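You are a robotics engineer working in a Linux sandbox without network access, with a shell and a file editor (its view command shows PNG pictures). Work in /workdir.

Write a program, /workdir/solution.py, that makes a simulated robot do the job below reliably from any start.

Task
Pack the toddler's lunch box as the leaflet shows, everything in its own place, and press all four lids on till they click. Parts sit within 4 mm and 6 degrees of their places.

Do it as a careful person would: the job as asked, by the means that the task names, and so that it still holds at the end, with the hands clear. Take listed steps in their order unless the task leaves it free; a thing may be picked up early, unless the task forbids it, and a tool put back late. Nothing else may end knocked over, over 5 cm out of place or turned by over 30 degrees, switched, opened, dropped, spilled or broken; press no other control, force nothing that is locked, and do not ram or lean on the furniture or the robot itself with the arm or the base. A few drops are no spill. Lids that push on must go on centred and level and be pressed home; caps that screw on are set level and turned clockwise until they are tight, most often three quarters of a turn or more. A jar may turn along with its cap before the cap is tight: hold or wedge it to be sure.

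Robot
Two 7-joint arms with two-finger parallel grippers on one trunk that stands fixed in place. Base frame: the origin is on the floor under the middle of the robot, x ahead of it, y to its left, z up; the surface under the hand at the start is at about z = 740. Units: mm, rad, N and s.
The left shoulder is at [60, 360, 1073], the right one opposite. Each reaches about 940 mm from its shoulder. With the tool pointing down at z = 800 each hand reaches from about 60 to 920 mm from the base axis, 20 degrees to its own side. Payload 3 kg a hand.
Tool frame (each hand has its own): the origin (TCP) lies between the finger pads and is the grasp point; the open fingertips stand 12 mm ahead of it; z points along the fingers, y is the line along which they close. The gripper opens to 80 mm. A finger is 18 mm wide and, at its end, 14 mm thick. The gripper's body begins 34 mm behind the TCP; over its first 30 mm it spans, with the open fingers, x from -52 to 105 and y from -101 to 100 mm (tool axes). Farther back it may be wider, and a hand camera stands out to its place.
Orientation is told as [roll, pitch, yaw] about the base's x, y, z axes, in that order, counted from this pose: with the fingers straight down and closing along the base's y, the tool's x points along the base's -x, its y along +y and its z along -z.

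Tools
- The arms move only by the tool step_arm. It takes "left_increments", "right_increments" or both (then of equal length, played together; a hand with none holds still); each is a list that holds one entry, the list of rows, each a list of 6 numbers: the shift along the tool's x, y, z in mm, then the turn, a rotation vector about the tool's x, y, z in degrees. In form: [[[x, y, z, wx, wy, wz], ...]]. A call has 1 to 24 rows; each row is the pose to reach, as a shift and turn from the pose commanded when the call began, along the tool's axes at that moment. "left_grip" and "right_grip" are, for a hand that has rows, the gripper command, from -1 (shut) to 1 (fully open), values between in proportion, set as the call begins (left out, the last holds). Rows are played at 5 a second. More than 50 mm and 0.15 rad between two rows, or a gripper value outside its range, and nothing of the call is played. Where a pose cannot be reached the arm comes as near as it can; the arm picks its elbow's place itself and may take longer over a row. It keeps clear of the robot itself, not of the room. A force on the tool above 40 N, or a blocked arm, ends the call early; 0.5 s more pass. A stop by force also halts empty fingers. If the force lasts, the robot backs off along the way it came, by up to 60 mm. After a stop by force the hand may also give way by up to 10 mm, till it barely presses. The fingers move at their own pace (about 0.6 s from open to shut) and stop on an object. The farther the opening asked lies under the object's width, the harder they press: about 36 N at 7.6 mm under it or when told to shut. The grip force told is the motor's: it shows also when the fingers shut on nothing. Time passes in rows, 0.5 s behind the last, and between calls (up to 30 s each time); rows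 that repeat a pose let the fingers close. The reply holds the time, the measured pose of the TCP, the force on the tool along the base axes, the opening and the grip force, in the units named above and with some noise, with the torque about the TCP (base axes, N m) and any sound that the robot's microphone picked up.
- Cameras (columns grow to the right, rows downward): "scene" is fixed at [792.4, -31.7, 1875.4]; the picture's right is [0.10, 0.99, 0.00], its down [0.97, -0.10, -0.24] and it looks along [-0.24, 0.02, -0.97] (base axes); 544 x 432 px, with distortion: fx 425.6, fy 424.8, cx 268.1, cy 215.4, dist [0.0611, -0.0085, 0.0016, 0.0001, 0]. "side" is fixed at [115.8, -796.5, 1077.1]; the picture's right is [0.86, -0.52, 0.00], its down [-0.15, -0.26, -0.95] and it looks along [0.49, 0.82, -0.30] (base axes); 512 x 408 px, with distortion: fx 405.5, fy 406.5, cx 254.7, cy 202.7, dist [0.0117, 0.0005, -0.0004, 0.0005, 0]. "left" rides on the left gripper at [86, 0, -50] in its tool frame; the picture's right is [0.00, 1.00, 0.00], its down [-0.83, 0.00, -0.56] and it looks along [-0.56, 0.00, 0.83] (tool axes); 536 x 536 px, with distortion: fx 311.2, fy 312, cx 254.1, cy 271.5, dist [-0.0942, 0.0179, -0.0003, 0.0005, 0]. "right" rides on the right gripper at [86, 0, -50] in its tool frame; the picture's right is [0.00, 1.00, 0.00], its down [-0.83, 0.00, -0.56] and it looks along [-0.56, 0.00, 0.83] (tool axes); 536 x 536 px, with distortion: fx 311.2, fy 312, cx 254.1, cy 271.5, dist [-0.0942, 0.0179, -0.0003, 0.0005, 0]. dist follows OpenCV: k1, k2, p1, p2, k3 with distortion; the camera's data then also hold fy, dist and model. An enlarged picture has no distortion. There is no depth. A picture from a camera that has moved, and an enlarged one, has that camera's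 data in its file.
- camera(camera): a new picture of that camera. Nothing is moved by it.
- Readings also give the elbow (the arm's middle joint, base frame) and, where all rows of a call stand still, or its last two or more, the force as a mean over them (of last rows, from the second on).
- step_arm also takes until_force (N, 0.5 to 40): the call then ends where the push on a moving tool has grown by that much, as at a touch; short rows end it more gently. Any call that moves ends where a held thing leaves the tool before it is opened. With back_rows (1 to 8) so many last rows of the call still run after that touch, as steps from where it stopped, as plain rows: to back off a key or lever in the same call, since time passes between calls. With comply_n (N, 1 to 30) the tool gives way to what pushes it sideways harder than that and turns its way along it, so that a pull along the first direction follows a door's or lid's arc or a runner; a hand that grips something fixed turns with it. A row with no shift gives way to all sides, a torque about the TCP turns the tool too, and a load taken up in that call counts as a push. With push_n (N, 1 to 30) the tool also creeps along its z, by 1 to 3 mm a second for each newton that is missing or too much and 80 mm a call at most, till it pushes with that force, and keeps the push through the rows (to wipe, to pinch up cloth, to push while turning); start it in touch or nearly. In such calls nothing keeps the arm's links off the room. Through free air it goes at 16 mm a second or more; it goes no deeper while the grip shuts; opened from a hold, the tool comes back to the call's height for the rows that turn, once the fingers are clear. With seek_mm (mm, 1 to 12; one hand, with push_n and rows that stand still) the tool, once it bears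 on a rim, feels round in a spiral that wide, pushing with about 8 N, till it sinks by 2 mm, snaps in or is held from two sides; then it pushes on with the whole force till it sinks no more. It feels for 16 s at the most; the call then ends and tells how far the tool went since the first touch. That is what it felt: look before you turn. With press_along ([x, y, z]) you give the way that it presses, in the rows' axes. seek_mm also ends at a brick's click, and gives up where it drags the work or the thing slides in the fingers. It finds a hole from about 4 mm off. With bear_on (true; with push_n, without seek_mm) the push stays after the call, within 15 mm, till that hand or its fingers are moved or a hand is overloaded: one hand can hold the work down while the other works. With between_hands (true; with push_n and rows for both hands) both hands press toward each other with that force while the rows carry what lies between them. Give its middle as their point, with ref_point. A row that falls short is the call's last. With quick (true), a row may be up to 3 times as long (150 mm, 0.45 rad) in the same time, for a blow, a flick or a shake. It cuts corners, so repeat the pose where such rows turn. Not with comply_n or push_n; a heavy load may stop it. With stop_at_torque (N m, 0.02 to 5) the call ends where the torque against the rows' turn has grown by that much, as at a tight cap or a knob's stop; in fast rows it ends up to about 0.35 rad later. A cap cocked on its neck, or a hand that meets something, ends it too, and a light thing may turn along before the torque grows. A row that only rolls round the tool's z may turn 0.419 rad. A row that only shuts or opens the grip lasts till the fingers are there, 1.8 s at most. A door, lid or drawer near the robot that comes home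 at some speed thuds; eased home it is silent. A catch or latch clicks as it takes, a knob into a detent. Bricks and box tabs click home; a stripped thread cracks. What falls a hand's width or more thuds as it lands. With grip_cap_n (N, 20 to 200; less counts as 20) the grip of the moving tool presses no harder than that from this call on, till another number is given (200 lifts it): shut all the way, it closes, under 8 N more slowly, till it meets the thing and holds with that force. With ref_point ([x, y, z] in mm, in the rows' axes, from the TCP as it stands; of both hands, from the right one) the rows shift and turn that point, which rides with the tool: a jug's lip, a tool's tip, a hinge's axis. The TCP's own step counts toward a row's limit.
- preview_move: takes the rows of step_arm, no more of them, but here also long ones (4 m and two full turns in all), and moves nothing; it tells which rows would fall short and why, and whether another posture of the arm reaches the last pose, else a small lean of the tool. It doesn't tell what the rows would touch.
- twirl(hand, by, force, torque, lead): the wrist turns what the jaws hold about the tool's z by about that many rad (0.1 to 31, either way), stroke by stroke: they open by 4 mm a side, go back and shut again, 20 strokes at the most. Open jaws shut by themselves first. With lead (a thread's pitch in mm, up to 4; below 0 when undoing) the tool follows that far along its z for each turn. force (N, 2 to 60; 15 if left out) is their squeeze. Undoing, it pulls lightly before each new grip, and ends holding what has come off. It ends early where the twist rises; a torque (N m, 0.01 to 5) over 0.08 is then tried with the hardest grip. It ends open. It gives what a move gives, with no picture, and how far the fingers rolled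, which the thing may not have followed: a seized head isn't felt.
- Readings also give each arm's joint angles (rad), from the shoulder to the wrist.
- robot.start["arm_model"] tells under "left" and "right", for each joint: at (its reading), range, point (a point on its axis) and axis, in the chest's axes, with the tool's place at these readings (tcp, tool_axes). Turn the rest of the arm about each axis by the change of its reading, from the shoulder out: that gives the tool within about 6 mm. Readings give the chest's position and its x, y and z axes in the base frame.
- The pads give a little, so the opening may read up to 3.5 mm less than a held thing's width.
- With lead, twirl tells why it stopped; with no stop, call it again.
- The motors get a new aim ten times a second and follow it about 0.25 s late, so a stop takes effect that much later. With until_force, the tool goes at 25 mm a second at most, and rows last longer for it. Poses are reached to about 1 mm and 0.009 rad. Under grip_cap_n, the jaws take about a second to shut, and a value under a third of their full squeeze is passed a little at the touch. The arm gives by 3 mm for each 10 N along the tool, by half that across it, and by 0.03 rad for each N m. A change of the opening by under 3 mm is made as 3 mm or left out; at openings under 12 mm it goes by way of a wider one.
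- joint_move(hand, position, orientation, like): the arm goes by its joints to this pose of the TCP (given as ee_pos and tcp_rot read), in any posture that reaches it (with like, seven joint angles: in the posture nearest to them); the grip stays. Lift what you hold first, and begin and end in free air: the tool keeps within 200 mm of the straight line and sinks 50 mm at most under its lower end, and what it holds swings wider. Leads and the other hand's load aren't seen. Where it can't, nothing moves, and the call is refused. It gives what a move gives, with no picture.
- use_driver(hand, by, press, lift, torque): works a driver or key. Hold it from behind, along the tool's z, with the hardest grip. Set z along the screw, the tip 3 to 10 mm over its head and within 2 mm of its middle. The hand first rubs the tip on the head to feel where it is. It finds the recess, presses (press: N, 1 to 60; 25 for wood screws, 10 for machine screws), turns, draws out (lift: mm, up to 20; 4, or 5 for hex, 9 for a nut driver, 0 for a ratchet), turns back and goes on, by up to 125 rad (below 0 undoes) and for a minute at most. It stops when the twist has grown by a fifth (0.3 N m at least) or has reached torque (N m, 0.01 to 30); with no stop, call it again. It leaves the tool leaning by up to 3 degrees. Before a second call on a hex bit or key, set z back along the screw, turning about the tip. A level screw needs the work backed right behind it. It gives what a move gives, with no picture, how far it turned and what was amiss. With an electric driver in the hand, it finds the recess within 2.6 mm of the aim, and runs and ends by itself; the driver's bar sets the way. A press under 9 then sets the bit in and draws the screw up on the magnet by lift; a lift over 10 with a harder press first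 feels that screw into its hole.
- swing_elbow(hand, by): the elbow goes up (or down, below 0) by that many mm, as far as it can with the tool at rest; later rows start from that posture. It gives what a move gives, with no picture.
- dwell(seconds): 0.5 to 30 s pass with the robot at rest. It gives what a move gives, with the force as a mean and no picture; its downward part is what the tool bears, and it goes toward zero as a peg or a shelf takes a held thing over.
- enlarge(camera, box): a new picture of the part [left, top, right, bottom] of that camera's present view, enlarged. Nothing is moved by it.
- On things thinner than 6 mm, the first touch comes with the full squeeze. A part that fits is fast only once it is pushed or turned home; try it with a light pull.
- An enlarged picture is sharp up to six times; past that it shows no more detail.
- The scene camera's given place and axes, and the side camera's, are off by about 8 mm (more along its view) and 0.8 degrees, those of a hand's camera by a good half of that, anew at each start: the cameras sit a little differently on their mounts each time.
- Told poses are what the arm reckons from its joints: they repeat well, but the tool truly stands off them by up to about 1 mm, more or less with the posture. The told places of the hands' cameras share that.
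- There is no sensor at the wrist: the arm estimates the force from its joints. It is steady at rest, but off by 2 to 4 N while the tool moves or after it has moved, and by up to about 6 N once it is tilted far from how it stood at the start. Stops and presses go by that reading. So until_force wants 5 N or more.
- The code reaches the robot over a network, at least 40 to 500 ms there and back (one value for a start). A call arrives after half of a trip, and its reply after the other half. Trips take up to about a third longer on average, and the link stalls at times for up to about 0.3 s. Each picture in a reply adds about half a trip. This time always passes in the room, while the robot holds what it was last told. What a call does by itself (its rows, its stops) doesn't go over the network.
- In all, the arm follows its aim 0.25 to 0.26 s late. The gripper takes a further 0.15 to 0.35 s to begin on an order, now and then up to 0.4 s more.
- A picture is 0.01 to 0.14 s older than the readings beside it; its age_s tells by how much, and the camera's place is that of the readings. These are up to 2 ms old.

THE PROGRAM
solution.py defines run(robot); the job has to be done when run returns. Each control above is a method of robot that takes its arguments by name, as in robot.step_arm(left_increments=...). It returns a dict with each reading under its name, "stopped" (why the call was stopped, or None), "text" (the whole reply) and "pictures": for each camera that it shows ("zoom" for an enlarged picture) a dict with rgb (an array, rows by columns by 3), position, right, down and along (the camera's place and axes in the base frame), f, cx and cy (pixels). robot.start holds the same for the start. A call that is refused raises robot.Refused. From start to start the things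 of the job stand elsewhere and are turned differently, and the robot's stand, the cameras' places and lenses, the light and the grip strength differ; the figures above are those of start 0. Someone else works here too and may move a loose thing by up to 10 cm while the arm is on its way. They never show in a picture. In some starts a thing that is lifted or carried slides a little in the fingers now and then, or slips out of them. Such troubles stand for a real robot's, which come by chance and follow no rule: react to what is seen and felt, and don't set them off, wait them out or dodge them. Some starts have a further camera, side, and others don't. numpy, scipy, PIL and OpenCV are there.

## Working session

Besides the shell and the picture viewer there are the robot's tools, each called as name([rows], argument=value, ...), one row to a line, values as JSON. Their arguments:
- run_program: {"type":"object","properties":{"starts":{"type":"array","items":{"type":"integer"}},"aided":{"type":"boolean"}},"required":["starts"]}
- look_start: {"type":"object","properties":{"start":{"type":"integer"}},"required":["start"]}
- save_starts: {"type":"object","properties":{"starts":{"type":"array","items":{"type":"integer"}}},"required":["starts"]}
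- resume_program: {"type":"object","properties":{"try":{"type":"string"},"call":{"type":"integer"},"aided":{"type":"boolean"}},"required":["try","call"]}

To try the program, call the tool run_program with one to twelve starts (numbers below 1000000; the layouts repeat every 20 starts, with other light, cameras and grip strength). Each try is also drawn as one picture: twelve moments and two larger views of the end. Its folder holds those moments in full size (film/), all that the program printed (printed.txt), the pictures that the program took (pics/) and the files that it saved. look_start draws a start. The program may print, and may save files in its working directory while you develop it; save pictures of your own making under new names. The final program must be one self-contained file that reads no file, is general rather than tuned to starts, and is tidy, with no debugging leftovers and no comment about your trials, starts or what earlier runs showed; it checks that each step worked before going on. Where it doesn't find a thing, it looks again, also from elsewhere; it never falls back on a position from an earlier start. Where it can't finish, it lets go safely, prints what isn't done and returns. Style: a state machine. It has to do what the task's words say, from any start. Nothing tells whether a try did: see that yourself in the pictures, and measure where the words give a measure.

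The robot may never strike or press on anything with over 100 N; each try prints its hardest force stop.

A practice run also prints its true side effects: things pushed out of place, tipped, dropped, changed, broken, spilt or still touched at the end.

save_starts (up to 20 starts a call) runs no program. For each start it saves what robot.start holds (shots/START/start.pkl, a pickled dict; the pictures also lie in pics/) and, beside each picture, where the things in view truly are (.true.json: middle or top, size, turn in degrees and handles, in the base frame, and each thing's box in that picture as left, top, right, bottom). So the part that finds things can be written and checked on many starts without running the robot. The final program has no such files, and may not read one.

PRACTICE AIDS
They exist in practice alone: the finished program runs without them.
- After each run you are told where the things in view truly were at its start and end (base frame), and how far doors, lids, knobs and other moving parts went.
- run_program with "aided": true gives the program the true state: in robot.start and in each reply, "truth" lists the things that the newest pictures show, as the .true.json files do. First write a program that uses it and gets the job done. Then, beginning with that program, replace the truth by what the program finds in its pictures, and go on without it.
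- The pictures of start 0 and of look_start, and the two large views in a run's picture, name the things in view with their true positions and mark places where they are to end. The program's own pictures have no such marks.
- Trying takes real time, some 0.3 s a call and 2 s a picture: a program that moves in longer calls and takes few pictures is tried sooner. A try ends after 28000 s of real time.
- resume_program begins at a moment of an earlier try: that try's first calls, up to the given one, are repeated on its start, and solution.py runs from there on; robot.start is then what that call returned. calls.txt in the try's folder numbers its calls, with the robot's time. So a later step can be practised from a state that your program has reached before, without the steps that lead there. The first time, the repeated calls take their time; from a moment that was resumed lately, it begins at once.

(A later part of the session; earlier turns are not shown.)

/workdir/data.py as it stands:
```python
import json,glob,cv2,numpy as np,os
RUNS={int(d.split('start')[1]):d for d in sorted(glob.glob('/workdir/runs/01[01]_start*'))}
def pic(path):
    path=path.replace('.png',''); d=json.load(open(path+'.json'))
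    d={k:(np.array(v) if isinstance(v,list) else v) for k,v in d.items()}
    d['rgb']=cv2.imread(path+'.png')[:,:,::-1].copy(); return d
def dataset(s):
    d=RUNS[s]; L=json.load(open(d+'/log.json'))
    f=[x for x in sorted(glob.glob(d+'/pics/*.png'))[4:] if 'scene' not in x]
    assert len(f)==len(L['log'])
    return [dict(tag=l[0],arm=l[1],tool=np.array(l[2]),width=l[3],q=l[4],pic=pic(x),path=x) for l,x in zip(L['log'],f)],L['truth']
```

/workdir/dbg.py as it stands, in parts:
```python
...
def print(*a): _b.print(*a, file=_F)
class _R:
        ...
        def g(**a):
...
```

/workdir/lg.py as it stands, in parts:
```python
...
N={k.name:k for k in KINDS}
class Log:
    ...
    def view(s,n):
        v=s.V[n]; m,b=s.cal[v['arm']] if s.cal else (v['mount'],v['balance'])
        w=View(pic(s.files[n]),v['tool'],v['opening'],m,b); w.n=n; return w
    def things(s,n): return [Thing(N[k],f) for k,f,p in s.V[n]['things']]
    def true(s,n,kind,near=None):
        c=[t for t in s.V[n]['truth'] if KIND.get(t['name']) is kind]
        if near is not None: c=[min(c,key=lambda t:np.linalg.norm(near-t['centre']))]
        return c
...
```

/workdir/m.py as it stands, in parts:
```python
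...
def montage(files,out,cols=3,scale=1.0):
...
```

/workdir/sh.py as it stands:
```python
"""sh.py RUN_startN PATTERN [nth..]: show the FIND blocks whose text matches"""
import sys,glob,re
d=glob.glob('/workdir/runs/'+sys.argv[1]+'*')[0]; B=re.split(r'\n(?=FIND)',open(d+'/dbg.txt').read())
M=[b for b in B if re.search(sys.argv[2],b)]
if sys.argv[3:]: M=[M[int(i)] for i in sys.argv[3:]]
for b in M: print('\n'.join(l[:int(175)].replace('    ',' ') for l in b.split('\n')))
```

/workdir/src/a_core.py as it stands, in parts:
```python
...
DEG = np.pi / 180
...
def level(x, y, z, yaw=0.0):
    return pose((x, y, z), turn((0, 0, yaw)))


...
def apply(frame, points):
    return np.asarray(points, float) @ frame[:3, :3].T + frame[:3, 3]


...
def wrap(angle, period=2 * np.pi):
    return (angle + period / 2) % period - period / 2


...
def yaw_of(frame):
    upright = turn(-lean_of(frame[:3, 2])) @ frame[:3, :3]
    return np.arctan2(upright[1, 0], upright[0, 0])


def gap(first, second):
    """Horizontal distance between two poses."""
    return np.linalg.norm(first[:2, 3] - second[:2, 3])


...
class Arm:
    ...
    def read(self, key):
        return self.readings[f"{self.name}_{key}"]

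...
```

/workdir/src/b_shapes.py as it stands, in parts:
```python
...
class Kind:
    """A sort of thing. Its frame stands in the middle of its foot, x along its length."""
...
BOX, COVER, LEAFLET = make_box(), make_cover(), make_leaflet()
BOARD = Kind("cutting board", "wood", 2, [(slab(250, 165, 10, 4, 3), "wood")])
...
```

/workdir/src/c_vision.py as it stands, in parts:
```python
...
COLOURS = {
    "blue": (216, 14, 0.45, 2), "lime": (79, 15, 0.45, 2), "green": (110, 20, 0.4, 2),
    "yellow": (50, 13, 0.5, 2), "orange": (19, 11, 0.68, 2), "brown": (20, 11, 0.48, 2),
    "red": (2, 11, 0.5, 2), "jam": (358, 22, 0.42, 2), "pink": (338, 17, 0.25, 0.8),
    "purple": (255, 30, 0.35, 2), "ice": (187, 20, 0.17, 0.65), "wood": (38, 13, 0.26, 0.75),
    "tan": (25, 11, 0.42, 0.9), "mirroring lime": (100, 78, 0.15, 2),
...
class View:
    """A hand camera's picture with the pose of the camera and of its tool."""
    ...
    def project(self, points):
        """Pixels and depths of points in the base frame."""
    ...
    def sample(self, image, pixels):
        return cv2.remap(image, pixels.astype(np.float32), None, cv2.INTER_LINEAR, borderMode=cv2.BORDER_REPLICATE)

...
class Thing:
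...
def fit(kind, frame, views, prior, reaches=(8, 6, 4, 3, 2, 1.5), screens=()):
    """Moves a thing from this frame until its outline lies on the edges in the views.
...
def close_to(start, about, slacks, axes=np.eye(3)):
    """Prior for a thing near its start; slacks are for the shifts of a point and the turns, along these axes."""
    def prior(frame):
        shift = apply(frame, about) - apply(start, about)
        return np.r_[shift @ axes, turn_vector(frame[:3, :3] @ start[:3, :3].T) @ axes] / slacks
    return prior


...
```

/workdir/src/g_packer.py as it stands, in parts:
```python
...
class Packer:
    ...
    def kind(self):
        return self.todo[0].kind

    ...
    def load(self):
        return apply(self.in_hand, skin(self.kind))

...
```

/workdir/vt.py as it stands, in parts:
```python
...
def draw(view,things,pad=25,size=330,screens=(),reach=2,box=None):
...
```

```bash
cd /workdir; python sh.py 029_start93 'FIND fork' 0 1 2 | head -60; echo ======; python sh.py 029_start82 'FIND rice cake' 1 2 3 4| head -60
```

```text
FIND fork #331 t591 cpu39 j3 0.4 0.1
  plan left c50 at[ 486.3 -129.6  747.8] pick t0 c3 o35 l0.0 g(-16,p0) place z809 fall47 
 relocate fork v334 s0.89 n81 d[-0.4  0.9 -0.1] a0.0 err[-0.1  0.3 -0.3] y0.0 t0/0
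 close_in fork v336 s0.89 n81 d[-0.  -0.4 -0.1] a0.0 err[-0.1 -0.1 -0.3] y0.0 t0/0
 grasp #339 w17.3/27.9
 load_in_hand fork v342 s0.77 n64 d[-0.1  1.7  0.1] a0.1 err[ 0.1  1.9 -0.4] y0.3 t0/1
 load_in_hand fork v342 s0.73 n66 d[-0.2  1.8  3.2] a0.3 err[-0.   1.9 -0.3] y0.1 t0/1
 follow_box lunch box v342 s0.96 n95 d[-0.4  0.7  0. ] a0.1 err[-0.2  1.8 -0.6] y-0.5 t0/0
 lower #346 d[-0.   0.2  0.3] w17.3/28.2
 follow_box lunch box v350 s1.00 n203 d[-0.1 -0.5  0.1] a0.0 err[-0.3  1.3 -0.6] y-0.5 t0/0
 measure fork v350 s0.26 n71 d[0.7 0.9 0.1] a0.9 err[-0.3  2.  -4.5] y-1.4 t0/0
fork: it is not to be seen in its place
 CHECK off[ 0. -0.  0.] TRUE-err[-1.2 -0.8 -0.2] y-0.0 t0/0
 follow_box lunch box v354 s0.99 n219 d[0.1 0.4 0.1] a0.0 err[-0.2  1.6 -0.5] y-0.5 t0/0
  SEEK [(array([592.9, -31.2, 752.2]), 's0.63', True, 'err[  4.9 -38.2   0.2] y0.7 t3/0')] find
FIND fork #356 t637 cpu42 j3 0.3 0.1
fork: there is none that a hand can take
RECOVER fork #356 t637 cpu43 j3 0.3 0.1
FIND fork #356 t637 cpu43 j3 0.3 0.1
fork: there is none that a hand can take
RECOVER fork #374 t671 cpu44 j3 0.2 0.4
======
FIND rice cake #280 t505 cpu35 j3 0.3 0.0
  plan left c51 at[871.9 170.  748.3] pick t16 c6 o69 l0.0 g(-2,p16) place z796 fall18 
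 relocate rice cake v282 s0.97 n170 d[-0.3 -0.5 -0.2] a5.9 err[-1.5 -0.5  0.1] y0.0 t0/0
 close_in rice cake v284 s0.21 n170 d[ 0.8 -0.5  0.5] a0.1 err[-90.6  -1. 0.5] y0.0 t0/0
rice cake: it is not under the hand
RECOVER rice cake #284 t512 cpu36 j3 0.4 0.0
FIND rice cake #286 t515 cpu36 j3 0.4 0.0
  plan left c51 at[871.5 169.5 748.1] pick t16 c6 o69 l0.0 g(-2,p16) place z796 fall18 
 relocate rice cake v288 s0.03 n170 d[ 3.5 -0.6 -0.1] a3.2 err[-87.9  -1.1   0. ] y0.0 t0/0
rice cake: there is none that a hand can take
RECOVER rice cake #288 t517 cpu37 j3 0.4 0.0
FIND rice cake #289 t520 cpu37 j3 0.4 0.0
  #299 unwind
rice cake: there is none that a hand can take
RECOVER rice cake #307 t551 cpu40 j3 0.3 0.2
FIND rice cake #307 t551 cpu40 j3 0.3 0.2
rice cake: there is none that a hand can take
RECOVER rice cake #325 t584 cpu42 j3 0.4 0.1
```

```bash
cd /workdir; python sh.py 029_start68 'FIND orange pot|FIND pot lid' | head -120
```

```text
FIND orange pot #99 t230 cpu26 j3 0.1 0.4
  plan right c10 at[ 462.3 -128.7  758.9] pick t0 c0 o69 l0.0 g(0,p0) place z793 fall10 
 relocate orange pot v102 s0.99 n114 d[-0.5  0.4  0.1] a0.5 err[-0.2 -1.2  0. ] y0.0 t0/0
 close_in orange pot v104 s1.00 n113 d[-0.2  0.3  0.1] a0.2 err[-0.4 -0.9  0.2] y0.0 t0/0
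 grasp #107 w48.5/26.7
 load_in_hand orange pot v110 s0.85 n96 d[-0.3 -0.1 -0.3] a0.0 err[-0.5 -1.5  0. ] y0.0 t0/0
 load_in_hand orange pot v110 s0.85 n96 d[-0.3 -0.   2.7] a0.1 err[-0.5 -1.5 -0. ] y0.0 t0/0
 follow_box lunch box v110 s0.97 n179 d[-2.1 -1.6  0.3] a0.2 err[-0.4 -0.6 -0.4] y0.4 t0/0
 lower #114 d[-0.   0.2 -0.4] w48.5/26.7
 follow_box lunch box v118 s1.00 n196 d[ 0.2 -0.4  0.1] a0.0 err[-0.2 -1.  -0.5] y0.4 t0/0
 measure orange pot v118 s0.88 n112 d[-3.2 -4.7 -0.1] a1.3 err[-0.6 -1.2 -0.1] y0.0 t0/0
 CHECK off[-3.4 -4.5  0. ] TRUE-err[2.3 4.4 0. ] y0.0 t0/0
FIND pot lid #162 t348 cpu30 j3 0.4 0.8
  plan left c1 at[ 345.  -144.3  745.6] pick t0 c1 o76 l0.0 g(0,p0) place z793 fall0 
 relocate pot lid v165 s0.96 n187 d[ 2.1  2.4 -0.3] a0.5 err[1.1 1.1 0.3] y0.0 t0/0
 close_in pot lid v167 s0.86 n188 d[-0.1  0.   0.2] a0.1 err[1.1 1.1 0.5] y0.0 t0/0
 grasp #170 w55.7/26.6
 load_in_hand pot lid v173 s0.84 n171 d[ 0.8 -0.2  0.2] a0.3 err[1.4 0.9 0. ] y0.0 t0/0
 load_in_hand pot lid v173 s0.72 n172 d[ 0.6 -0.2 -0.6] a11.4 err[ 1.3  0.8 -3.8] y0.0 t11/0
 follow_box lunch box v173 s0.97 n34 d[ 1.6  1.3 -0.2] a0.1 err[ 1.8 -0.  -0.8] y0.4 t0/0
 lower #177 d[ 0.1 -0.   2.4] w55.7/26.9
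  #182 l [545.2   5.1 802.2] F[0.4 0.8 2.2] w0.0/19.3 row 9 (left hand): the force on the tool changed by as much as w 
  #183 l [546. 4.5 800.8] F[-4.6  6.3 27.5] w0.0/19.4  
  #184 l [546.3   4.2 800.8] F[-3.2  5.4 30. ] w0.0/18.8  
pot lid: it did not click
 follow_box lunch box v189 s1.00 n132 d[ 0.3  0.5 -0.1] a0.2 err[ 1.1  0.5 -0.7] y0.5 t0/0
  SEEK [(array([ 346.6, -225.7,  745.8]), 's0.72', False, ''), (array([ 348.2, -369.9,  745.9]), 's0.69', False, ''), (array([544.2,   4.1, 783. ]), 's0.92', True, 'err[1.2 1.
FIND pot lid #191 t412 cpu33 j3 0.1 0.3
  plan left c5 at[544.2   4.1 783. ] pick t4 c5 o76 l1.0 g(0,p0) place z793 fall0 
 relocate pot lid v194 s0.96 n181 d[ 0.1 -0.6  0.1] a3.1 err[1.3 0.5 0.1] y0.0 t4/5
 relocate pot lid v194 s0.98 n164 d[-1.5  0.2  0.1] a7.8 err[-0.3  1.3  0.2] y0.0 t3/5
 close_in pot lid v196 s0.96 n185 d[-0.   0.   0.3] a0.1 err[1.2 0.6 0.5] y0.0 t4/5
 grasp #199 w55.7/26.8
 load_in_hand pot lid v202 s0.86 n173 d[0.2 2.  0.2] a0.2 err[1.3 0.5 0.3] y0.0 t1/0
 load_in_hand pot lid v202 s0.74 n174 d[ 0.1  2.  -0.5] a11.0 err[ 1.3  0.6 -3.4] y0.0 t11/0
 follow_box lunch box v202 s0.98 n34 d[ 0.2  0.4 -0.1] a0.1 err[ 1.4  0.9 -0.8] y0.4 t0/0
 measure orange pot v202 s0.46 n52 d[-2.5 -7.4 -0. ] a0.1 err[ 0.4 -4.8 -0. ] y0.0 t0/0
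  #206 l [542.6  -3.5 798.9] F[-1.  -2.5  2.1] w55.7/26.7 row 4 (left hand): the force on the tool changed by as much as w 
pot lid: it does not go down into its place
RECOVER pot lid #206 t442 cpu34 j3 0.2 0.3
 load_in_hand pot lid v209 s0.85 n172 d[0.4 2.2 0.2] a0.1 err[1.3 1.2 0.1] y0.0 t0/1
 load_in_hand pot lid v209 s0.72 n174 d[ 0.3  2.4 -0.5] a10.6 err[ 1.2  1.4 -3.6] y0.0 t11/1
 follow_box lunch box v209 s1.00 n37 d[ 0.   0.2 -0. ] a0.1 err[ 1.4  1.1 -0.7] y0.3 t0/0
 measure orange pot v209 s0.46 n66 d[1.4 4.3 0.1] a2.5 err[ 0.8 -0.3  0.1] y0.0 t0/0
  #213 l [543.3   0.5 795.9] F[ 0.3 -1.9 -0.6] w55.7/26.4 row 5 (left hand): the force on the tool changed by as much as w 
 lower #213 d[ 0.1 -0.4  2.4] w55.7/26.4
  #218 l [544. 2.6 800. ] F[ 0.9 -0.5  1.3] w0.0/20.2 row 9 (left hand): the force on the tool changed by as much as w 
  #219 l [544.8   1.9 798.6] F[-5.8  3.8 28. ] w0.0/19.7  ['heard: snap']
 follow_box lunch box v222 s1.00 n112 d[-0.4 -0.9 -0. ] a0.1 err[ 1.   1.2 -0.7] y0.4 t0/0
 measure pot lid v222 s1.00 n171 d[ 1.6  0.6 -0. ] a1.2 err[1.  1.4 1.1] y0.0 t0/1
 CHECK off[-3.2 -7.1  0. ] TRUE-err[2.3 7.4 1.1] y0.0 t0/1
  NUDGE check
 follow_box lunch box v228 s1.00 n112 d[ 0.1 -0.2 -0. ] a0.0 err[ 1.1  1.1 -0.7] y0.4 t0/0
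 measure pot lid v228 s1.00 n182 d[ 2.1  6.3 -0.2] a0.7 err[1.2 1.5 0.9] y0.0 t0/0
 CHECK off[-0.7 -1.   0. ] TRUE-err[0.3 1.4 1.1] y0.0 t0/0
FIND pot lid #228 t484 cpu35 j3 0.1 0.3
  plan right c7 at[ 346.6 -225.7  745.8] pick t0 c7 o76 l0.0 g(0,p0) place z793 fall0 
 relocate pot lid v231 s0.97 n187 d[-0.3  0.8 -0.3] a2.6 
 close_in pot lid v233 s1.00 n188 d[ 0.2 -0.3  0.1] a0.1 
 grasp #236 w55.7/26.4
 load_in_hand pot lid v239 s0.92 n168 d[-0.6  0.1  0.2] a0.2 err[-2.9 72.6 30. ] y0.0 t0/0
 follow_box lunch box v239 s1.00 n69 d[-1.7 -1.2  0.2] a0.1 err[-0.6 -0.1 -0.4] y0.6 t0/0
 lower #243 d[0.4 0.5 0.8] w55.7/26.3
  #248 r [542.   77.7 799.3] F[-0.8 -0.6  0.2] w0.0/18.8 row 10 (right hand): the force on the tool changed by as much as 
  #249 r [543.7  78.2 797.8] F[-4.  -4.4 27.3] w0.0/19.1  ['heard: snap']
 follow_box lunch box v252 s1.00 n136 d[ 0.3 -0.7 -0.1] a0.1 err[-0.3 -1.8 -0.7] y0.4 t0/0
 measure pot lid v252 s0.99 n168 d[ 0.8  1.  -0.4] a0.0 
 CHECK off[0.7 0.7 0. ] TRUE-
FIND pot lid #252 t533 cpu36 j3 0.4 0.7
  plan right c10 at[ 348.2 -369.9  745.9] pick t0 c9 o76 l0.0 g(0,p0) place z793 fall0 
 relocate pot lid v254 s0.99 n187 d[-0.3  1.3 -0.4] a0.9 
 close_in pot lid v256 s0.98 n188 d[-0.   0.1  0.2] a0.2 
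 grasp #259 w55.7/26.2
 load_in_hand pot lid v262 s0.93 n173 d[-0.4 -0.6  0.2] a0.4 err[ -8.7 137.5  30.8] y0.0 t0/0
 follow_box lunch box v262 s0.96 n39 d[-0.2 -0.1  0.1] a0.1 err[-0.5 -1.9 -0.6] y0.3 t0/0
 lower #266 d[ 0.7  0.5 -0.1] w55.7/26.9
  #267 r [539.8 148.1 791.8] F[-0.9  1.2  3.2] w62.8/0.3  ['heard: snap']
  #271 r [538.9 147.  799.4] F[-0.1  0.8  1.3] w0.0/20.5 row 9 (right hand): the force on the tool changed by as much as  
  #272 r [540.1 148.  799.1] F[-2.7 -2.3 27.8] w0.0/21.5  
  #275 unwind
 follow_box lunch box v277 s1.00 n102 d[ 0.9 -0.2  0. ] a0.0 err[ 0.4 -2.1 -0.6] y0.3 t0/0
 measure pot lid v277 s0.98 n165 d[ 0.7  1.3 -0.1] a0.6 
 CHECK off[1.5 2.1 0. ] TRUE-
  NUDGE check
 follow_box lunch box v283 s1.00 n100 d[0.1 0.1 0. ] a0.1 err[ 0.5 -2.  -0.6] y0.4 t0/0
 measure pot lid v283 s0.98 n174 d[-1.3 -2.2 -0.1] a0.7 
 CHECK off[0. 0. 0.] TRUE-
```

```bash
cd /workdir; cat lg.py; ls runs/029_start93/pics | sed -n 1,400p | grep -E "35[0-9]"
```

```text
import glob,pickle,os,time,sys
exec(''.join(open(f).read() for f in sorted(glob.glob('/workdir/src/*.py'))))
from data import pic; from m import montage
np.set_printoptions(precision=1,suppress=True,linewidth=200)
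_s=open('/workdir/vt.py').read(); exec(_s[_s.index('def draw'):_s.index('def boxtruth')]); exec(_s[_s.index('KIND={'):_s.index('def standing')])
N={k.name:k for k in KINDS}
class Log:
    def __init__(s,d):
        s.d=glob.glob('/workdir/runs/'+d+'*')[0]; z=pickle.load(open(s.d+'/log.pkl','rb'))
        s.V={v['n']:v for v in z['views']}; s.fits=z['fits']; s.snaps=z['snaps']; s.cal=None
        if s.snaps: s.cal=dict(zip(('left','right'),s.snaps[min(s.snaps)]['arms']))
        f=sorted(glob.glob(s.d+'/pics/*.png'),key=lambda x:int(os.path.basename(x).split('_')[0])); f=[x for x in f if not os.path.basename(x).startswith('000')]
        s.files=dict(zip(sorted(s.V),f[-len(s.V):]))
    def view(s,n):
        v=s.V[n]; m,b=s.cal[v['arm']] if s.cal else (v['mount'],v['balance'])
        w=View(pic(s.files[n]),v['tool'],v['opening'],m,b); w.n=n; return w
    def things(s,n): return [Thing(N[k],f) for k,f,p in s.V[n]['things']]
    def true(s,n,kind,near=None):
        c=[t for t in s.V[n]['truth'] if KIND.get(t['name']) is kind]
        if near is not None: c=[min(c,key=lambda t:np.linalg.norm(near-t['centre']))]
        return c
    def survey(s): return [s.view(n) for n,v in s.V.items() if v['state']=='survey']
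def plot(things,name,area=((300,-600),(1059,600)),k=0.9,marks=()):
    T=Terrain(things); h=T.heights[0].copy()
    for p in marks:
        q=(p[:,:2]-WORK_AREA[0]).astype(int).clip(0,np.array(h.shape)-1); h[q[:,0],q[:,1]]=200
    a=(np.array(area)-WORK_AREA[0]).astype(int); im=h[a[0,0]:a[1,0],a[0,1]:a[1,1]][::-1,::-1]
    im=cv2.applyColorMap(np.clip(im*3.5,0,255).astype(np.uint8),cv2.COLORMAP_TURBO)
    cv2.imwrite(name,cv2.resize(im,None,fx=k,fy=k,interpolation=cv2.INTER_NEAREST))
def fake_arms(): return [Arm(None,n,{n+'_ee_pos':[400,300*s,1000],n+'_tcp_rot':[0,0,0]}) for n,s in (('left',1),('right',-1))]
def world(s): return [Thing(BOX,s['box'])]+[Thing(N[k],f) for k,f in s['loose']+s['packed']]
352_left.json
352_left.png
354_left.json
354_left.png
356_left.json
356_left.png
```

```bash
cd /workdir; sed -n '/^def draw/,/^def boxtruth/p' vt.py; cat m.py; cat > w1.py <<'E'
from lg import *
L=Log('029_start93')
ims=[]
for n in (350,352,354,356):
    v=L.view(n); im=np.ascontiguousarray(v.raw)
    ims.append(im)
from PIL import Image
Image.fromarray(np.vstack([np.hstack(ims[:2]),np.hstack(ims[2:])])).save('a.png')
E
python w1.py
```

```text
def draw(view,things,pad=25,size=330,screens=(),reach=2,box=None):
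    K=4; pts=[]
    for t in things: pts.append(view.project(apply(t.frame,t.kind.points))[0])
    pts=np.vstack(pts).clip(0,535); c=(pts.min(0)+pts.max(0))/2; h=np.ptp(pts,axis=0).max()/2*1.15+6
    if box is not None: c,h=np.array(box[:2]),box[2]
    k=size/(2*h); M=np.array([[k,0,size/2-k*c[0]],[0,k,size/2-k*c[1]]])
    im=cv2.warpAffine(view.raw[:,:,::-1].copy(),M,(size,size),flags=cv2.INTER_CUBIC)
    for t in things:
        e=match(t.kind,t.frame,view,reach,screens)
        if not len(e): continue
        uv=view.project(apply(t.frame,e[:,:3]))[0]@M[:,:2].T+M[:,2]
        for u,r in zip(uv,e):
            good=abs(r[9])<max(1/r[7],1.2) and r[8]>.5
            cv2.circle(im,tuple((u*16).round().astype(int)),14,(0,255,0) if good else (255,0,255),-1,cv2.LINE_AA,4)
    cv2.putText(im,' '.join('%.2f'%t.score for t in things),(3,14),0,.5,(0,255,255),1)
    return im
def boxtruth(T):
import sys,cv2,numpy as np
def montage(files,out,cols=3,scale=1.0):
    ims=[cv2.imread(f) if isinstance(f,str) else f for f in files]
    h=max(i.shape[0] for i in ims); w=max(i.shape[1] for i in ims)
    rows=(len(ims)+cols-1)//cols
    M=np.zeros((rows*h,cols*w,3),np.uint8)
    for k,i in enumerate(ims):
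        r,c=divmod(k,cols); M[r*h:r*h+i.shape[0],c*w:c*w+i.shape[1]]=i
    if scale!=1: M=cv2.resize(M,None,fx=scale,fy=scale,interpolation=cv2.INTER_AREA if scale<1 else cv2.INTER_CUBIC)
    cv2.imwrite(out,M)
if __name__=='__main__':
    montage(sys.argv[4:],sys.argv[1],int(sys.argv[2]),float(sys.argv[3]))
```

View /workdir/a.png

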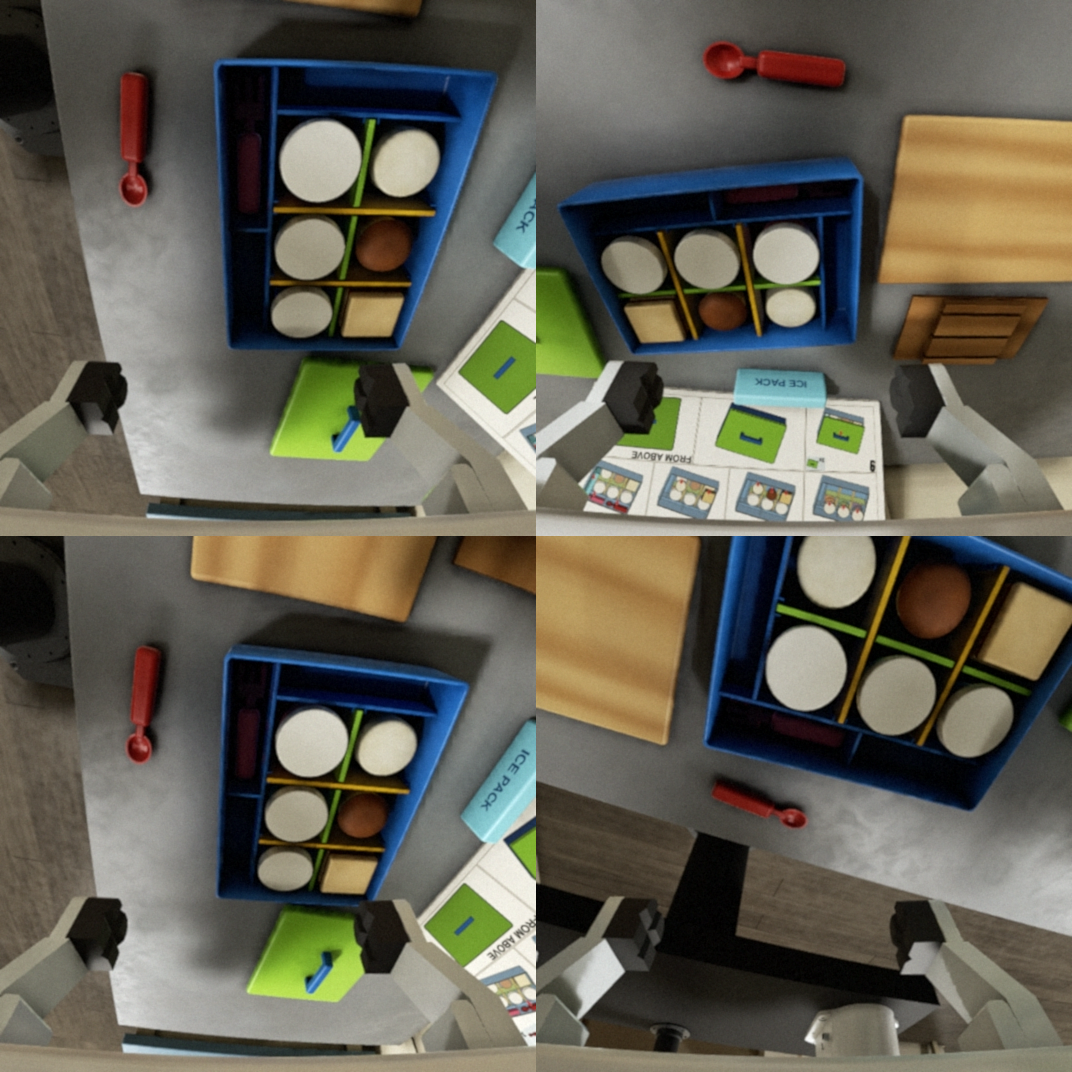

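```bash
cd /workdir; cat > w2.py <<'E'
from lg import *
import sys
cases=[]
for d in sorted(glob.glob('runs/02[0369]_start*')):
    if not os.path.exists(d+'/log.pkl'): continue
    L=Log(d[5:])
    for who,k,f0,f1,s,vs in L.fits:
        if who in('measure',) and k in('fork','spoon') and vs[-1] in L.V:
            v=L.view(vs[-1]); kind=N[k]; T=L.true(vs[-1],kind)
            th=L.things(vs[-1]); scr=[t for t in th if t.kind is not kind and t.kind not in (BOARD,LEAFLET) and gap(t.frame,f0)<150+t.kind.size[0]/2]
            B=[t for t in L.V[vs[-1]]['truth'] if t['name']=='lunch box']
            cases.append((d[5:],k,f0,s,(pic(L.files[vs[-1]]),v.tool,L.V[vs[-1]]['opening'],*L.cal[L.V[vs[-1]]['arm']]),[(t.kind.name,t.frame) for t in scr],T,B,th[0].frame))
            p=apply(f1,np.array([[x,y,15.5] for x in range(-45,5,5) for y in (-3,0,3)]+[[x,y,8.8] for x in range(25,35,3) for y in (-3,0,3)]))
            c=v.sample(v.image,v.project(p)[0][None])[0]; a=np.median(c[:30],0); b=np.median(c[30:],0)
            p=apply(f1,np.array([[x,y,0] for x in range(-45,5,5) for y in (-12,12)])); g=np.median(v.sample(v.image,v.project(p)[0][None])[0],0)
            h=lambda a: cv2.cvtColor(np.float32(a/255)[None,None],cv2.COLOR_RGB2HSV)[0,0]*(1,100,100)
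            print(d[5:],k,'%.2f'%s,a.round(),h(a).round(),'head',h(b).round(),'bg',g.round())
pickle.dump(cases,open('cut.pkl','wb'))
E
python w2.py
```

```text
020_start49 fork 0.58 [80. 33. 48.] [341.  59.  31.] head [340.  68.  14.] bg [ 3.  3. 11.]
020_start49 fork 0.55 [119.  50.  74.] [339.  58.  47.] head [336.  66.  22.] bg [33. 17. 35.]
020_start49 spoon 0.56 [53.  9.  8.] [ 1. 84. 21.] head [356.  76.   3.] bg [1. 1. 3.]
020_start51 fork 0.54 [158.  70. 100.] [339.  56.  62.] head [340.  54.  51.] bg [1. 2. 8.]
020_start51 spoon 0.52 [98. 26. 25.] [ 1. 74. 38.] head [357.  85.  10.] bg [1. 2. 6.]
020_start52 fork 0.61 [56. 22. 33.] [340.  60.  22.] head [347.  68.   9.] bg [1. 1. 2.]
020_start52 spoon 0.52 [117.  32.  31.] [ 0. 73. 46.] head [356.  81.   8.] bg [ 1.  2. 12.]
020_start52 spoon 0.49 [137.  32.  32.] [360.  77.  54.] head [352.  80.  16.] bg [42. 20. 46.]
020_start55 fork 0.73 [121.  55.  78.] [339.  55.  47.] head [341.  56.  39.] bg [1. 1. 5.]
020_start55 spoon 0.51 [31.  5.  4.] [ 0. 86. 12.] head [ 1. 81.  6.] bg [2. 2. 4.]
020_start59 fork 0.59 [183.  85. 119.] [339.  54.  72.] head [338.  58.  33.] bg [ 2.  2. 10.]
020_start59 spoon 0.53 [36.  6.  6.] [ 1. 83. 14.] head [357.  75.   5.] bg [1. 1. 3.]
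023_start58 fork 0.57 [115.  49.  71.] [340.  57.  45.] head [337.  62.  22.] bg [1. 1. 8.]
023_start58 spoon 0.50 [125.  34.  33.] [ 1. 74. 49.] head [358.  67.  16.] bg [1. 1. 5.]
023_start60 fork 0.66 [155.  74. 104.] [338.  53.  61.] head [339.  54.  41.] bg [2. 1. 3.]
023_start60 spoon 0.77 [101.  28.  27.] [ 1. 74. 39.] head [360.  73.  18.] bg [1. 1. 2.]
023_start63 fork 0.53 [55. 21. 26.] [350.  62.  21.] head [352.  71.  12.] bg [1. 1. 2.]
023_start63 spoon 0.57 [127.  36.  33.] [ 2. 74. 50.] head [ 2. 79. 14.] bg [1. 1. 4.]
023_start64 fork 0.64 [118.  54.  77.] [338.  55.  46.] head [340.  61.  22.] bg [1. 1. 3.]
023_start64 spoon 0.75 [32.  5.  5.] [360.  85.  12.] head [ 1. 84. 10.] bg [1. 1. 3.]
026_start62 fork 0.47 [154.  71. 103.] [337.  54.  60.] head [330.  58.  22.] bg [1. 1. 5.]
026_start62 spoon 0.65 [108.  24.  26.] [359.  78.  42.] head [351.  76.  10.] bg [1. 1. 6.]
026_start74 fork 0.63 [78. 30. 45.] [341.  61.  30.] head [342.  59.  27.] bg [1. 1. 3.]
026_start74 spoon 0.72 [96. 18. 17.] [ 0. 82. 38.] head [ 0. 69. 29.] bg [0. 1. 5.]
026_start74 spoon 0.60 [98. 17. 18.] [359.  83.  38.] head [359.  77.  21.] bg [24.  8. 24.]
026_start76 fork 0.61 [40. 13. 18.] [348.  68.  16.] head [350.  79.   7.] bg [1. 1. 2.]
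026_start76 spoon 0.78 [40.  6.  6.] [ 0. 86. 16.] head [ 1. 74.  4.] bg [1. 1. 2.]
026_start77 fork 0.46 [46. 15. 25.] [340.  67.  18.] head [351.  72.   9.] bg [1. 1. 2.]
026_start77 spoon 0.72 [28.  5.  4.] [ 2. 85. 11.] head [ 1. 82.  3.] bg [1. 1. 1.]
026_start81 fork 0.62 [110.  46.  66.] [341.  59.  43.] head [342.  58.  37.] bg [1. 1. 3.]
026_start81 spoon 0.48 [87. 17. 16.] [ 1. 82. 34.] head [359.  84.   6.] bg [ 5. 13. 32.]
026_start81 spoon 0.67 [87. 13. 14.] [359.  85.  34.] head [359.  81.  17.] bg [50.  9. 20.]
026_start85 fork 0.49 [36. 11. 15.] [352.  69.  14.] head [353.  77.   9.] bg [1. 1. 1.]
026_start85 spoon 0.54 [25.  4.  3.] [ 1. 86. 10.] head [ 0. 80.  3.] bg [0. 1. 2.]
029_start66 fork 0.55 [60. 21. 33.] [342.  64.  24.] head [340.  64.  26.] bg [1. 1. 3.]
029_start66 spoon 0.72 [115.  30.  30.] [ 0. 74. 45.] head [357.  70.  15.] bg [1. 1. 3.]
029_start67 fork 0.57 [57. 20. 30.] [345.  64.  22.] head [342.  63.  28.] bg [1. 2. 4.]
029_start67 spoon 0.61 [118.  26.  24.] [ 1. 80. 46.] head [ 2. 67. 29.] bg [2. 3. 9.]
029_start67 spoon 0.61 [103.  20.  19.] [ 1. 81. 40.] head [357.  81.  15.] bg [21. 12. 28.]
029_start68 fork 0.51 [41. 12. 16.] [352.  70.  16.] head [356.  77.   7.] bg [1. 1. 2.]
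029_start68 spoon 0.63 [90. 21. 18.] [ 3. 81. 35.] head [ 1. 77.  9.] bg [1. 1. 2.]
029_start69 fork 0.44 [45. 15. 23.] [343.  67.  18.] head [350.  75.   9.] bg [1. 1. 2.]
029_start69 spoon 0.57 [55. 11. 11.] [ 1. 81. 22.] head [348.  75.   3.] bg [2. 1. 3.]
029_start72 fork 0.81 [51. 18. 26.] [345.  64.  20.] head [357.  69.   8.] bg [3. 2. 5.]
029_start72 fork 0.63 [35. 10. 15.] [348.  73.  14.] head [353.  76.   6.] bg [ 4.  6. 17.]
029_start72 spoon 0.55 [85. 21. 19.] [ 2. 77. 33.] head [ 1. 77.  8.] bg [0. 0. 2.]
029_start90 fork 0.48 [138.  61.  87.] [340.  56.  54.] head [333.  65.  16.] bg [1. 1. 9.]
029_start90 fork 0.56 [125.  54.  80.] [338.  57.  49.] head [339.  63.  24.] bg [18. 11. 28.]
029_start90 spoon 0.81 [85. 15. 15.] [ 0. 83. 33.] head [359.  63.  19.] bg [1. 1. 3.]
029_start93 fork 0.26 [38. 12. 19.] [344.  69.  15.] head [309.  49.   4.] bg [1. 1. 3.]
```

```bash
cd /workdir; cat > w3.py <<'E'
from lg import *
cases=pickle.load(open('cut.pkl','rb'))
def handle(kind,depth): 
    p,c=kind.hulls[0]; return Kind(kind.name,c,1,[(p[p[:,2]>p[:,2].max()-depth],c)])
def ev(name,shape,gain=None,reaches=(8,5,4,3.5),show=False,pert=None):
    E=[];S=[];ims=[]
    for d,k,f0,s,va,scr,T,B,bf in cases:
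        kind=N[k]; v=View(*va)
        if gain: v.image=gain(v.image).astype(np.float32)
        if pert is not None: f0=f0@pert
        prior=close_to(f0,kind.middle,(5,5,.5,.005,.005,.1)); sc=[Thing(N[a],f) for a,f in scr]
        r=fit(shape(kind),f0,[v],prior,reaches,sc); S.append(r.score)
        if T and B:
            e=apply(r.frame,kind.middle)-T[0]['centre']-(apply(bf,BOX.middle)-B[0]['centre']); e=e@f0[:3,:3]
            E.append([k=='fork',e[0],e[1],wrap(yaw_of(r.frame)-T[0]['yaw']*DEG,np.pi)/DEG])
        if show:
            v.raw=np.clip(v.image,0,255).astype(np.uint8); ims.append(draw(v,[r],size=200,screens=sc))
    E=np.array(E); 
    print('%-22s score min %s med %.2f n%d'%(name,np.sort(S)[:3].round(2).tolist(),np.median(S),len(E)),*['| %s mean%s max%s'%(n,E[E[:,0]==i,1:].mean(0),abs(E[E[:,0]==i,1:]).max(0)) for i,n in((1,'F'),(0,'S'))])
    if show: montage(ims[:40],'a.png',8)
if __name__=='__main__':
  G={'':None,'sqrt':lambda i:255*np.sqrt(i/255),'x3':lambda i:i*3,'x6':lambda i:i*6}
  COLOURS['pink']=(338,30,0.15,2); COLOURS['red']=(0,30,.2,2)
  for g in G:
    for n,sh in (('crown',crown),('full',lambda k:k),('h.6',lambda k:handle(k,.6)),('h2',lambda k:handle(k,2)),('h4',lambda k:handle(k,4)),('hall',lambda k:handle(k,20))):
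        ev(n+' '+g,sh,G[g])
E
python w3.py
```

```text
crown                  score min [0.31, 0.43, 0.44] med 0.62 n50 | F mean[0.3 0.4 0.1] max[2.4 1.7 1.1] | S mean[-0.5  0.8  0.1] max[2.  3.3 1.1]
full                   score min [0.38, 0.41, 0.44] med 0.59 n50 | F mean[ 0.4 -0.   0.4] max[4.2 1.9 1.7] | S mean[-0.3  0.2  0.9] max[1.4 2.6 3.1]
h.6                    score min [0.32, 0.39, 0.41] med 0.61 n50 | F mean[ 1.1  0.2 -0.2] max[3.2 2.1 1.8] | S mean[ 0.2  0.7 -0.2] max[2.4 3.4 2.4]
h2                     score min [0.45, 0.48, 0.49] med 0.70 n50 | F mean[ 1.5 -0.   0.1] max[4.8 1.9 2.8] | S mean[0.6 0.1 0.2] max[3.7 2.3 1.2]
h4                     score min [0.39, 0.39, 0.41] med 0.57 n50 | F mean[ 1.4 -0.1 -0.1] max[5.5 1.3 4.7] | S mean[ 0.4 -0.1  0.1] max[1.7 2.2 5.6]
hall                   score min [0.37, 0.4, 0.41] med 0.55 n50 | F mean[ 1.1 -0.1  0.2] max[6.3 1.6 2.2] | S mean[ 0.   0.  -0.3] max[2.9 2.4 5.5]
crown sqrt             score min [0.26, 0.29, 0.29] med 0.46 n50 | F mean[-0.1  1.  -0.2] max[2.  2.2 3.4] | S mean[-0.2  0.9  0.2] max[2.7 3.7 2.3]
full sqrt              score min [0.36, 0.46, 0.48] med 0.71 n50 | F mean[0.2 0.2 0.3] max[4.1 2.2 1.4] | S mean[ 0.6  0.6 -0.1] max[2.2 3.2 1.1]
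h.6 sqrt               score min [0.27, 0.3, 0.33] med 0.52 n50 | F mean[-0.2  1.2  0.3] max[2.2 3.2 3.7] | S mean[-0.7  0.2 -0.6] max[2.5 3.7 3.2]
h2 sqrt                score min [0.47, 0.5, 0.52] med 0.80 n50 | F mean[ 0.8 -0.1 -0.1] max[3.6 1.5 1.3] | S mean[ 0.4  0.2 -0.5] max[2.1 2.8 1.5]
h4 sqrt                score min [0.54, 0.56, 0.63] med 0.83 n50 | F mean[ 0.7 -0.1 -0.1] max[4.2 1.4 0.9] | S mean[ 0.4  0.3 -0.4] max[2.2 2.6 1.3]
hall sqrt              score min [0.46, 0.52, 0.54] med 0.79 n50 | F mean[0.6 0.1 0.1] max[5.3 2.2 1.4] | S mean[ 0.3  0.4 -0.5] max[2.2 2.7 2.6]
crown x3               score min [0.23, 0.44, 0.48] med 0.61 n50 | F mean[0.2 0.4 0.1] max[1.8 1.6 1.1] | S mean[-0.6  0.8  0.1] max[2.1 3.2 1. ]
full x3                score min [0.45, 0.47, 0.47] med 0.58 n50 | F mean[ 0.3 -0.1  0.6] max[4.2 1.1 1.4] | S mean[-0.2  0.1  1.1] max[1.2 2.3 1.7]
h.6 x3                 score min [0.26, 0.37, 0.41] med 0.58 n50 | F mean[ 1.1  0.2 -0. ] max[3.4 2.1 1.6] | S mean[ 0.1  0.7 -0.2] max[2.4 3.4 2.3]
h2 x3                  score min [0.45, 0.49, 0.5] med 0.69 n50 | F mean[ 1.8 -0.1  0.3] max[5.  1.4 1. ] | S mean[0.6 0.1 0.3] max[1.6 2.2 0.9]
h4 x3                  score min [0.44, 0.44, 0.47] med 0.58 n50 | F mean[ 1.7 -0.1  0.3] max[5.6 1.1 1.3] | S mean[ 0.7 -0.2  0.3] max[4.2 2.  1.4]
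hall x3                score min [0.3, 0.33, 0.4] med 0.55 n50 | F mean[ 1.6 -0.1  0.3] max[6.3 1.3 1.5] | S mean[ 0.8 -0.3 -0.2] max[4.2 1.8 6.9]
crown x6               score min [0.37, 0.45, 0.47] med 0.60 n50 | F mean[0.2 0.3 0.2] max[1.6 1.6 1.1] | S mean[-0.6  0.8  0.1] max[2.  3.3 1. ]
full x6                score min [0.44, 0.45, 0.45] med 0.57 n50 | F mean[ 0.5 -0.1  0.6] max[6.4 1.1 1.4] | S mean[-0.2  0.1  1.1] max[1.2 2.3 1.8]
h.6 x6                 score min [0.35, 0.46, 0.47] med 0.57 n50 | F mean[1.1 0.3 0.1] max[3.5 2.1 1.6] | S mean[ 0.1  0.7 -0.1] max[2.6 3.4 2.2]
h2 x6                  score min [0.44, 0.49, 0.49] med 0.66 n50 | F mean[ 1.8 -0.1  0.3] max[5.  1.4 1. ] | S mean[0.6 0.1 0.3] max[1.7 2.2 1. ]
h4 x6                  score min [0.46, 0.47, 0.48] med 0.56 n50 | F mean[ 1.7 -0.2  0.3] max[5.6 1.2 1.3] | S mean[ 0.7 -0.2  0.3] max[3.9 2.  1.4]
hall x6                score min [0.42, 0.43, 0.43] med 0.55 n50 | F mean[ 1.6 -0.2  0.3] max[6.3 1.3 1.5] | S mean[ 0.8 -0.3 -0. ] max[3.9 1.8 3.7]
```

```bash
cd /workdir; python - <<'E'
s=open('w2.py').read()
s=s.replace("T,B,th[0].frame))","T,B,[f for w,kk,_,f,_,v2 in L.fits if w=='follow_box' and v2==vs][0]))").replace("            print(d[5:]","            0 and print(d[5:]")
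open('w2.py','w').write(s)
E
python w2.py; cat > w4.py <<'E'
from w3 import *
COLOURS['pink']=(338,30,0.15,2); COLOURS['red']=(0,30,.2,2)
ims=[]
for d,k,f0,s,va,scr,T,B,bf in cases[-30:]:
    kind=N[k]; v=View(*va); v.image=(255*np.sqrt(v.image/255)).astype(np.float32)
    y=yaw_of(f0); c=np.array(T[0]['centre'])+(apply(bf,BOX.middle)-B[0]['centre'])*(1,1,0)
    f=level(c[0],c[1],744,y+wrap(T[0]['yaw']*DEG-y,np.pi))
    v.raw=np.clip(v.image*1.3,0,255).astype(np.uint8); ims.append(draw(v,[Thing(kind,f)],size=250,screens=[Thing(N[a],f) for a,f in scr]))
montage(ims,'a.png',6)
ev('crown',crown); ev('full sqrt',lambda k:k,lambda i:255*np.sqrt(i/255)); ev('h4 sqrt',lambda k:handle(k,4),lambda i:255*np.sqrt(i/255))
E
python w4.py
```

```text
crown                  score min [0.31, 0.43, 0.44] med 0.62 n50 | F mean[0.1 0.3 0.1] max[1.4 1.2 1.1] | S mean[-0.4  0.5  0.1] max[2.1 1.1 1.1]
full sqrt              score min [0.36, 0.46, 0.48] med 0.71 n50 | F mean[-0.1  0.1  0.3] max[3.1 2.  1.4] | S mean[ 0.7  0.3 -0.1] max[1.8 2.5 1.1]
h4 sqrt                score min [0.54, 0.56, 0.63] med 0.83 n50 | F mean[ 0.5 -0.1 -0.1] max[3.2 1.  0.9] | S mean[ 0.6 -0.1 -0.4] max[1.7 1.1 1.3]
```

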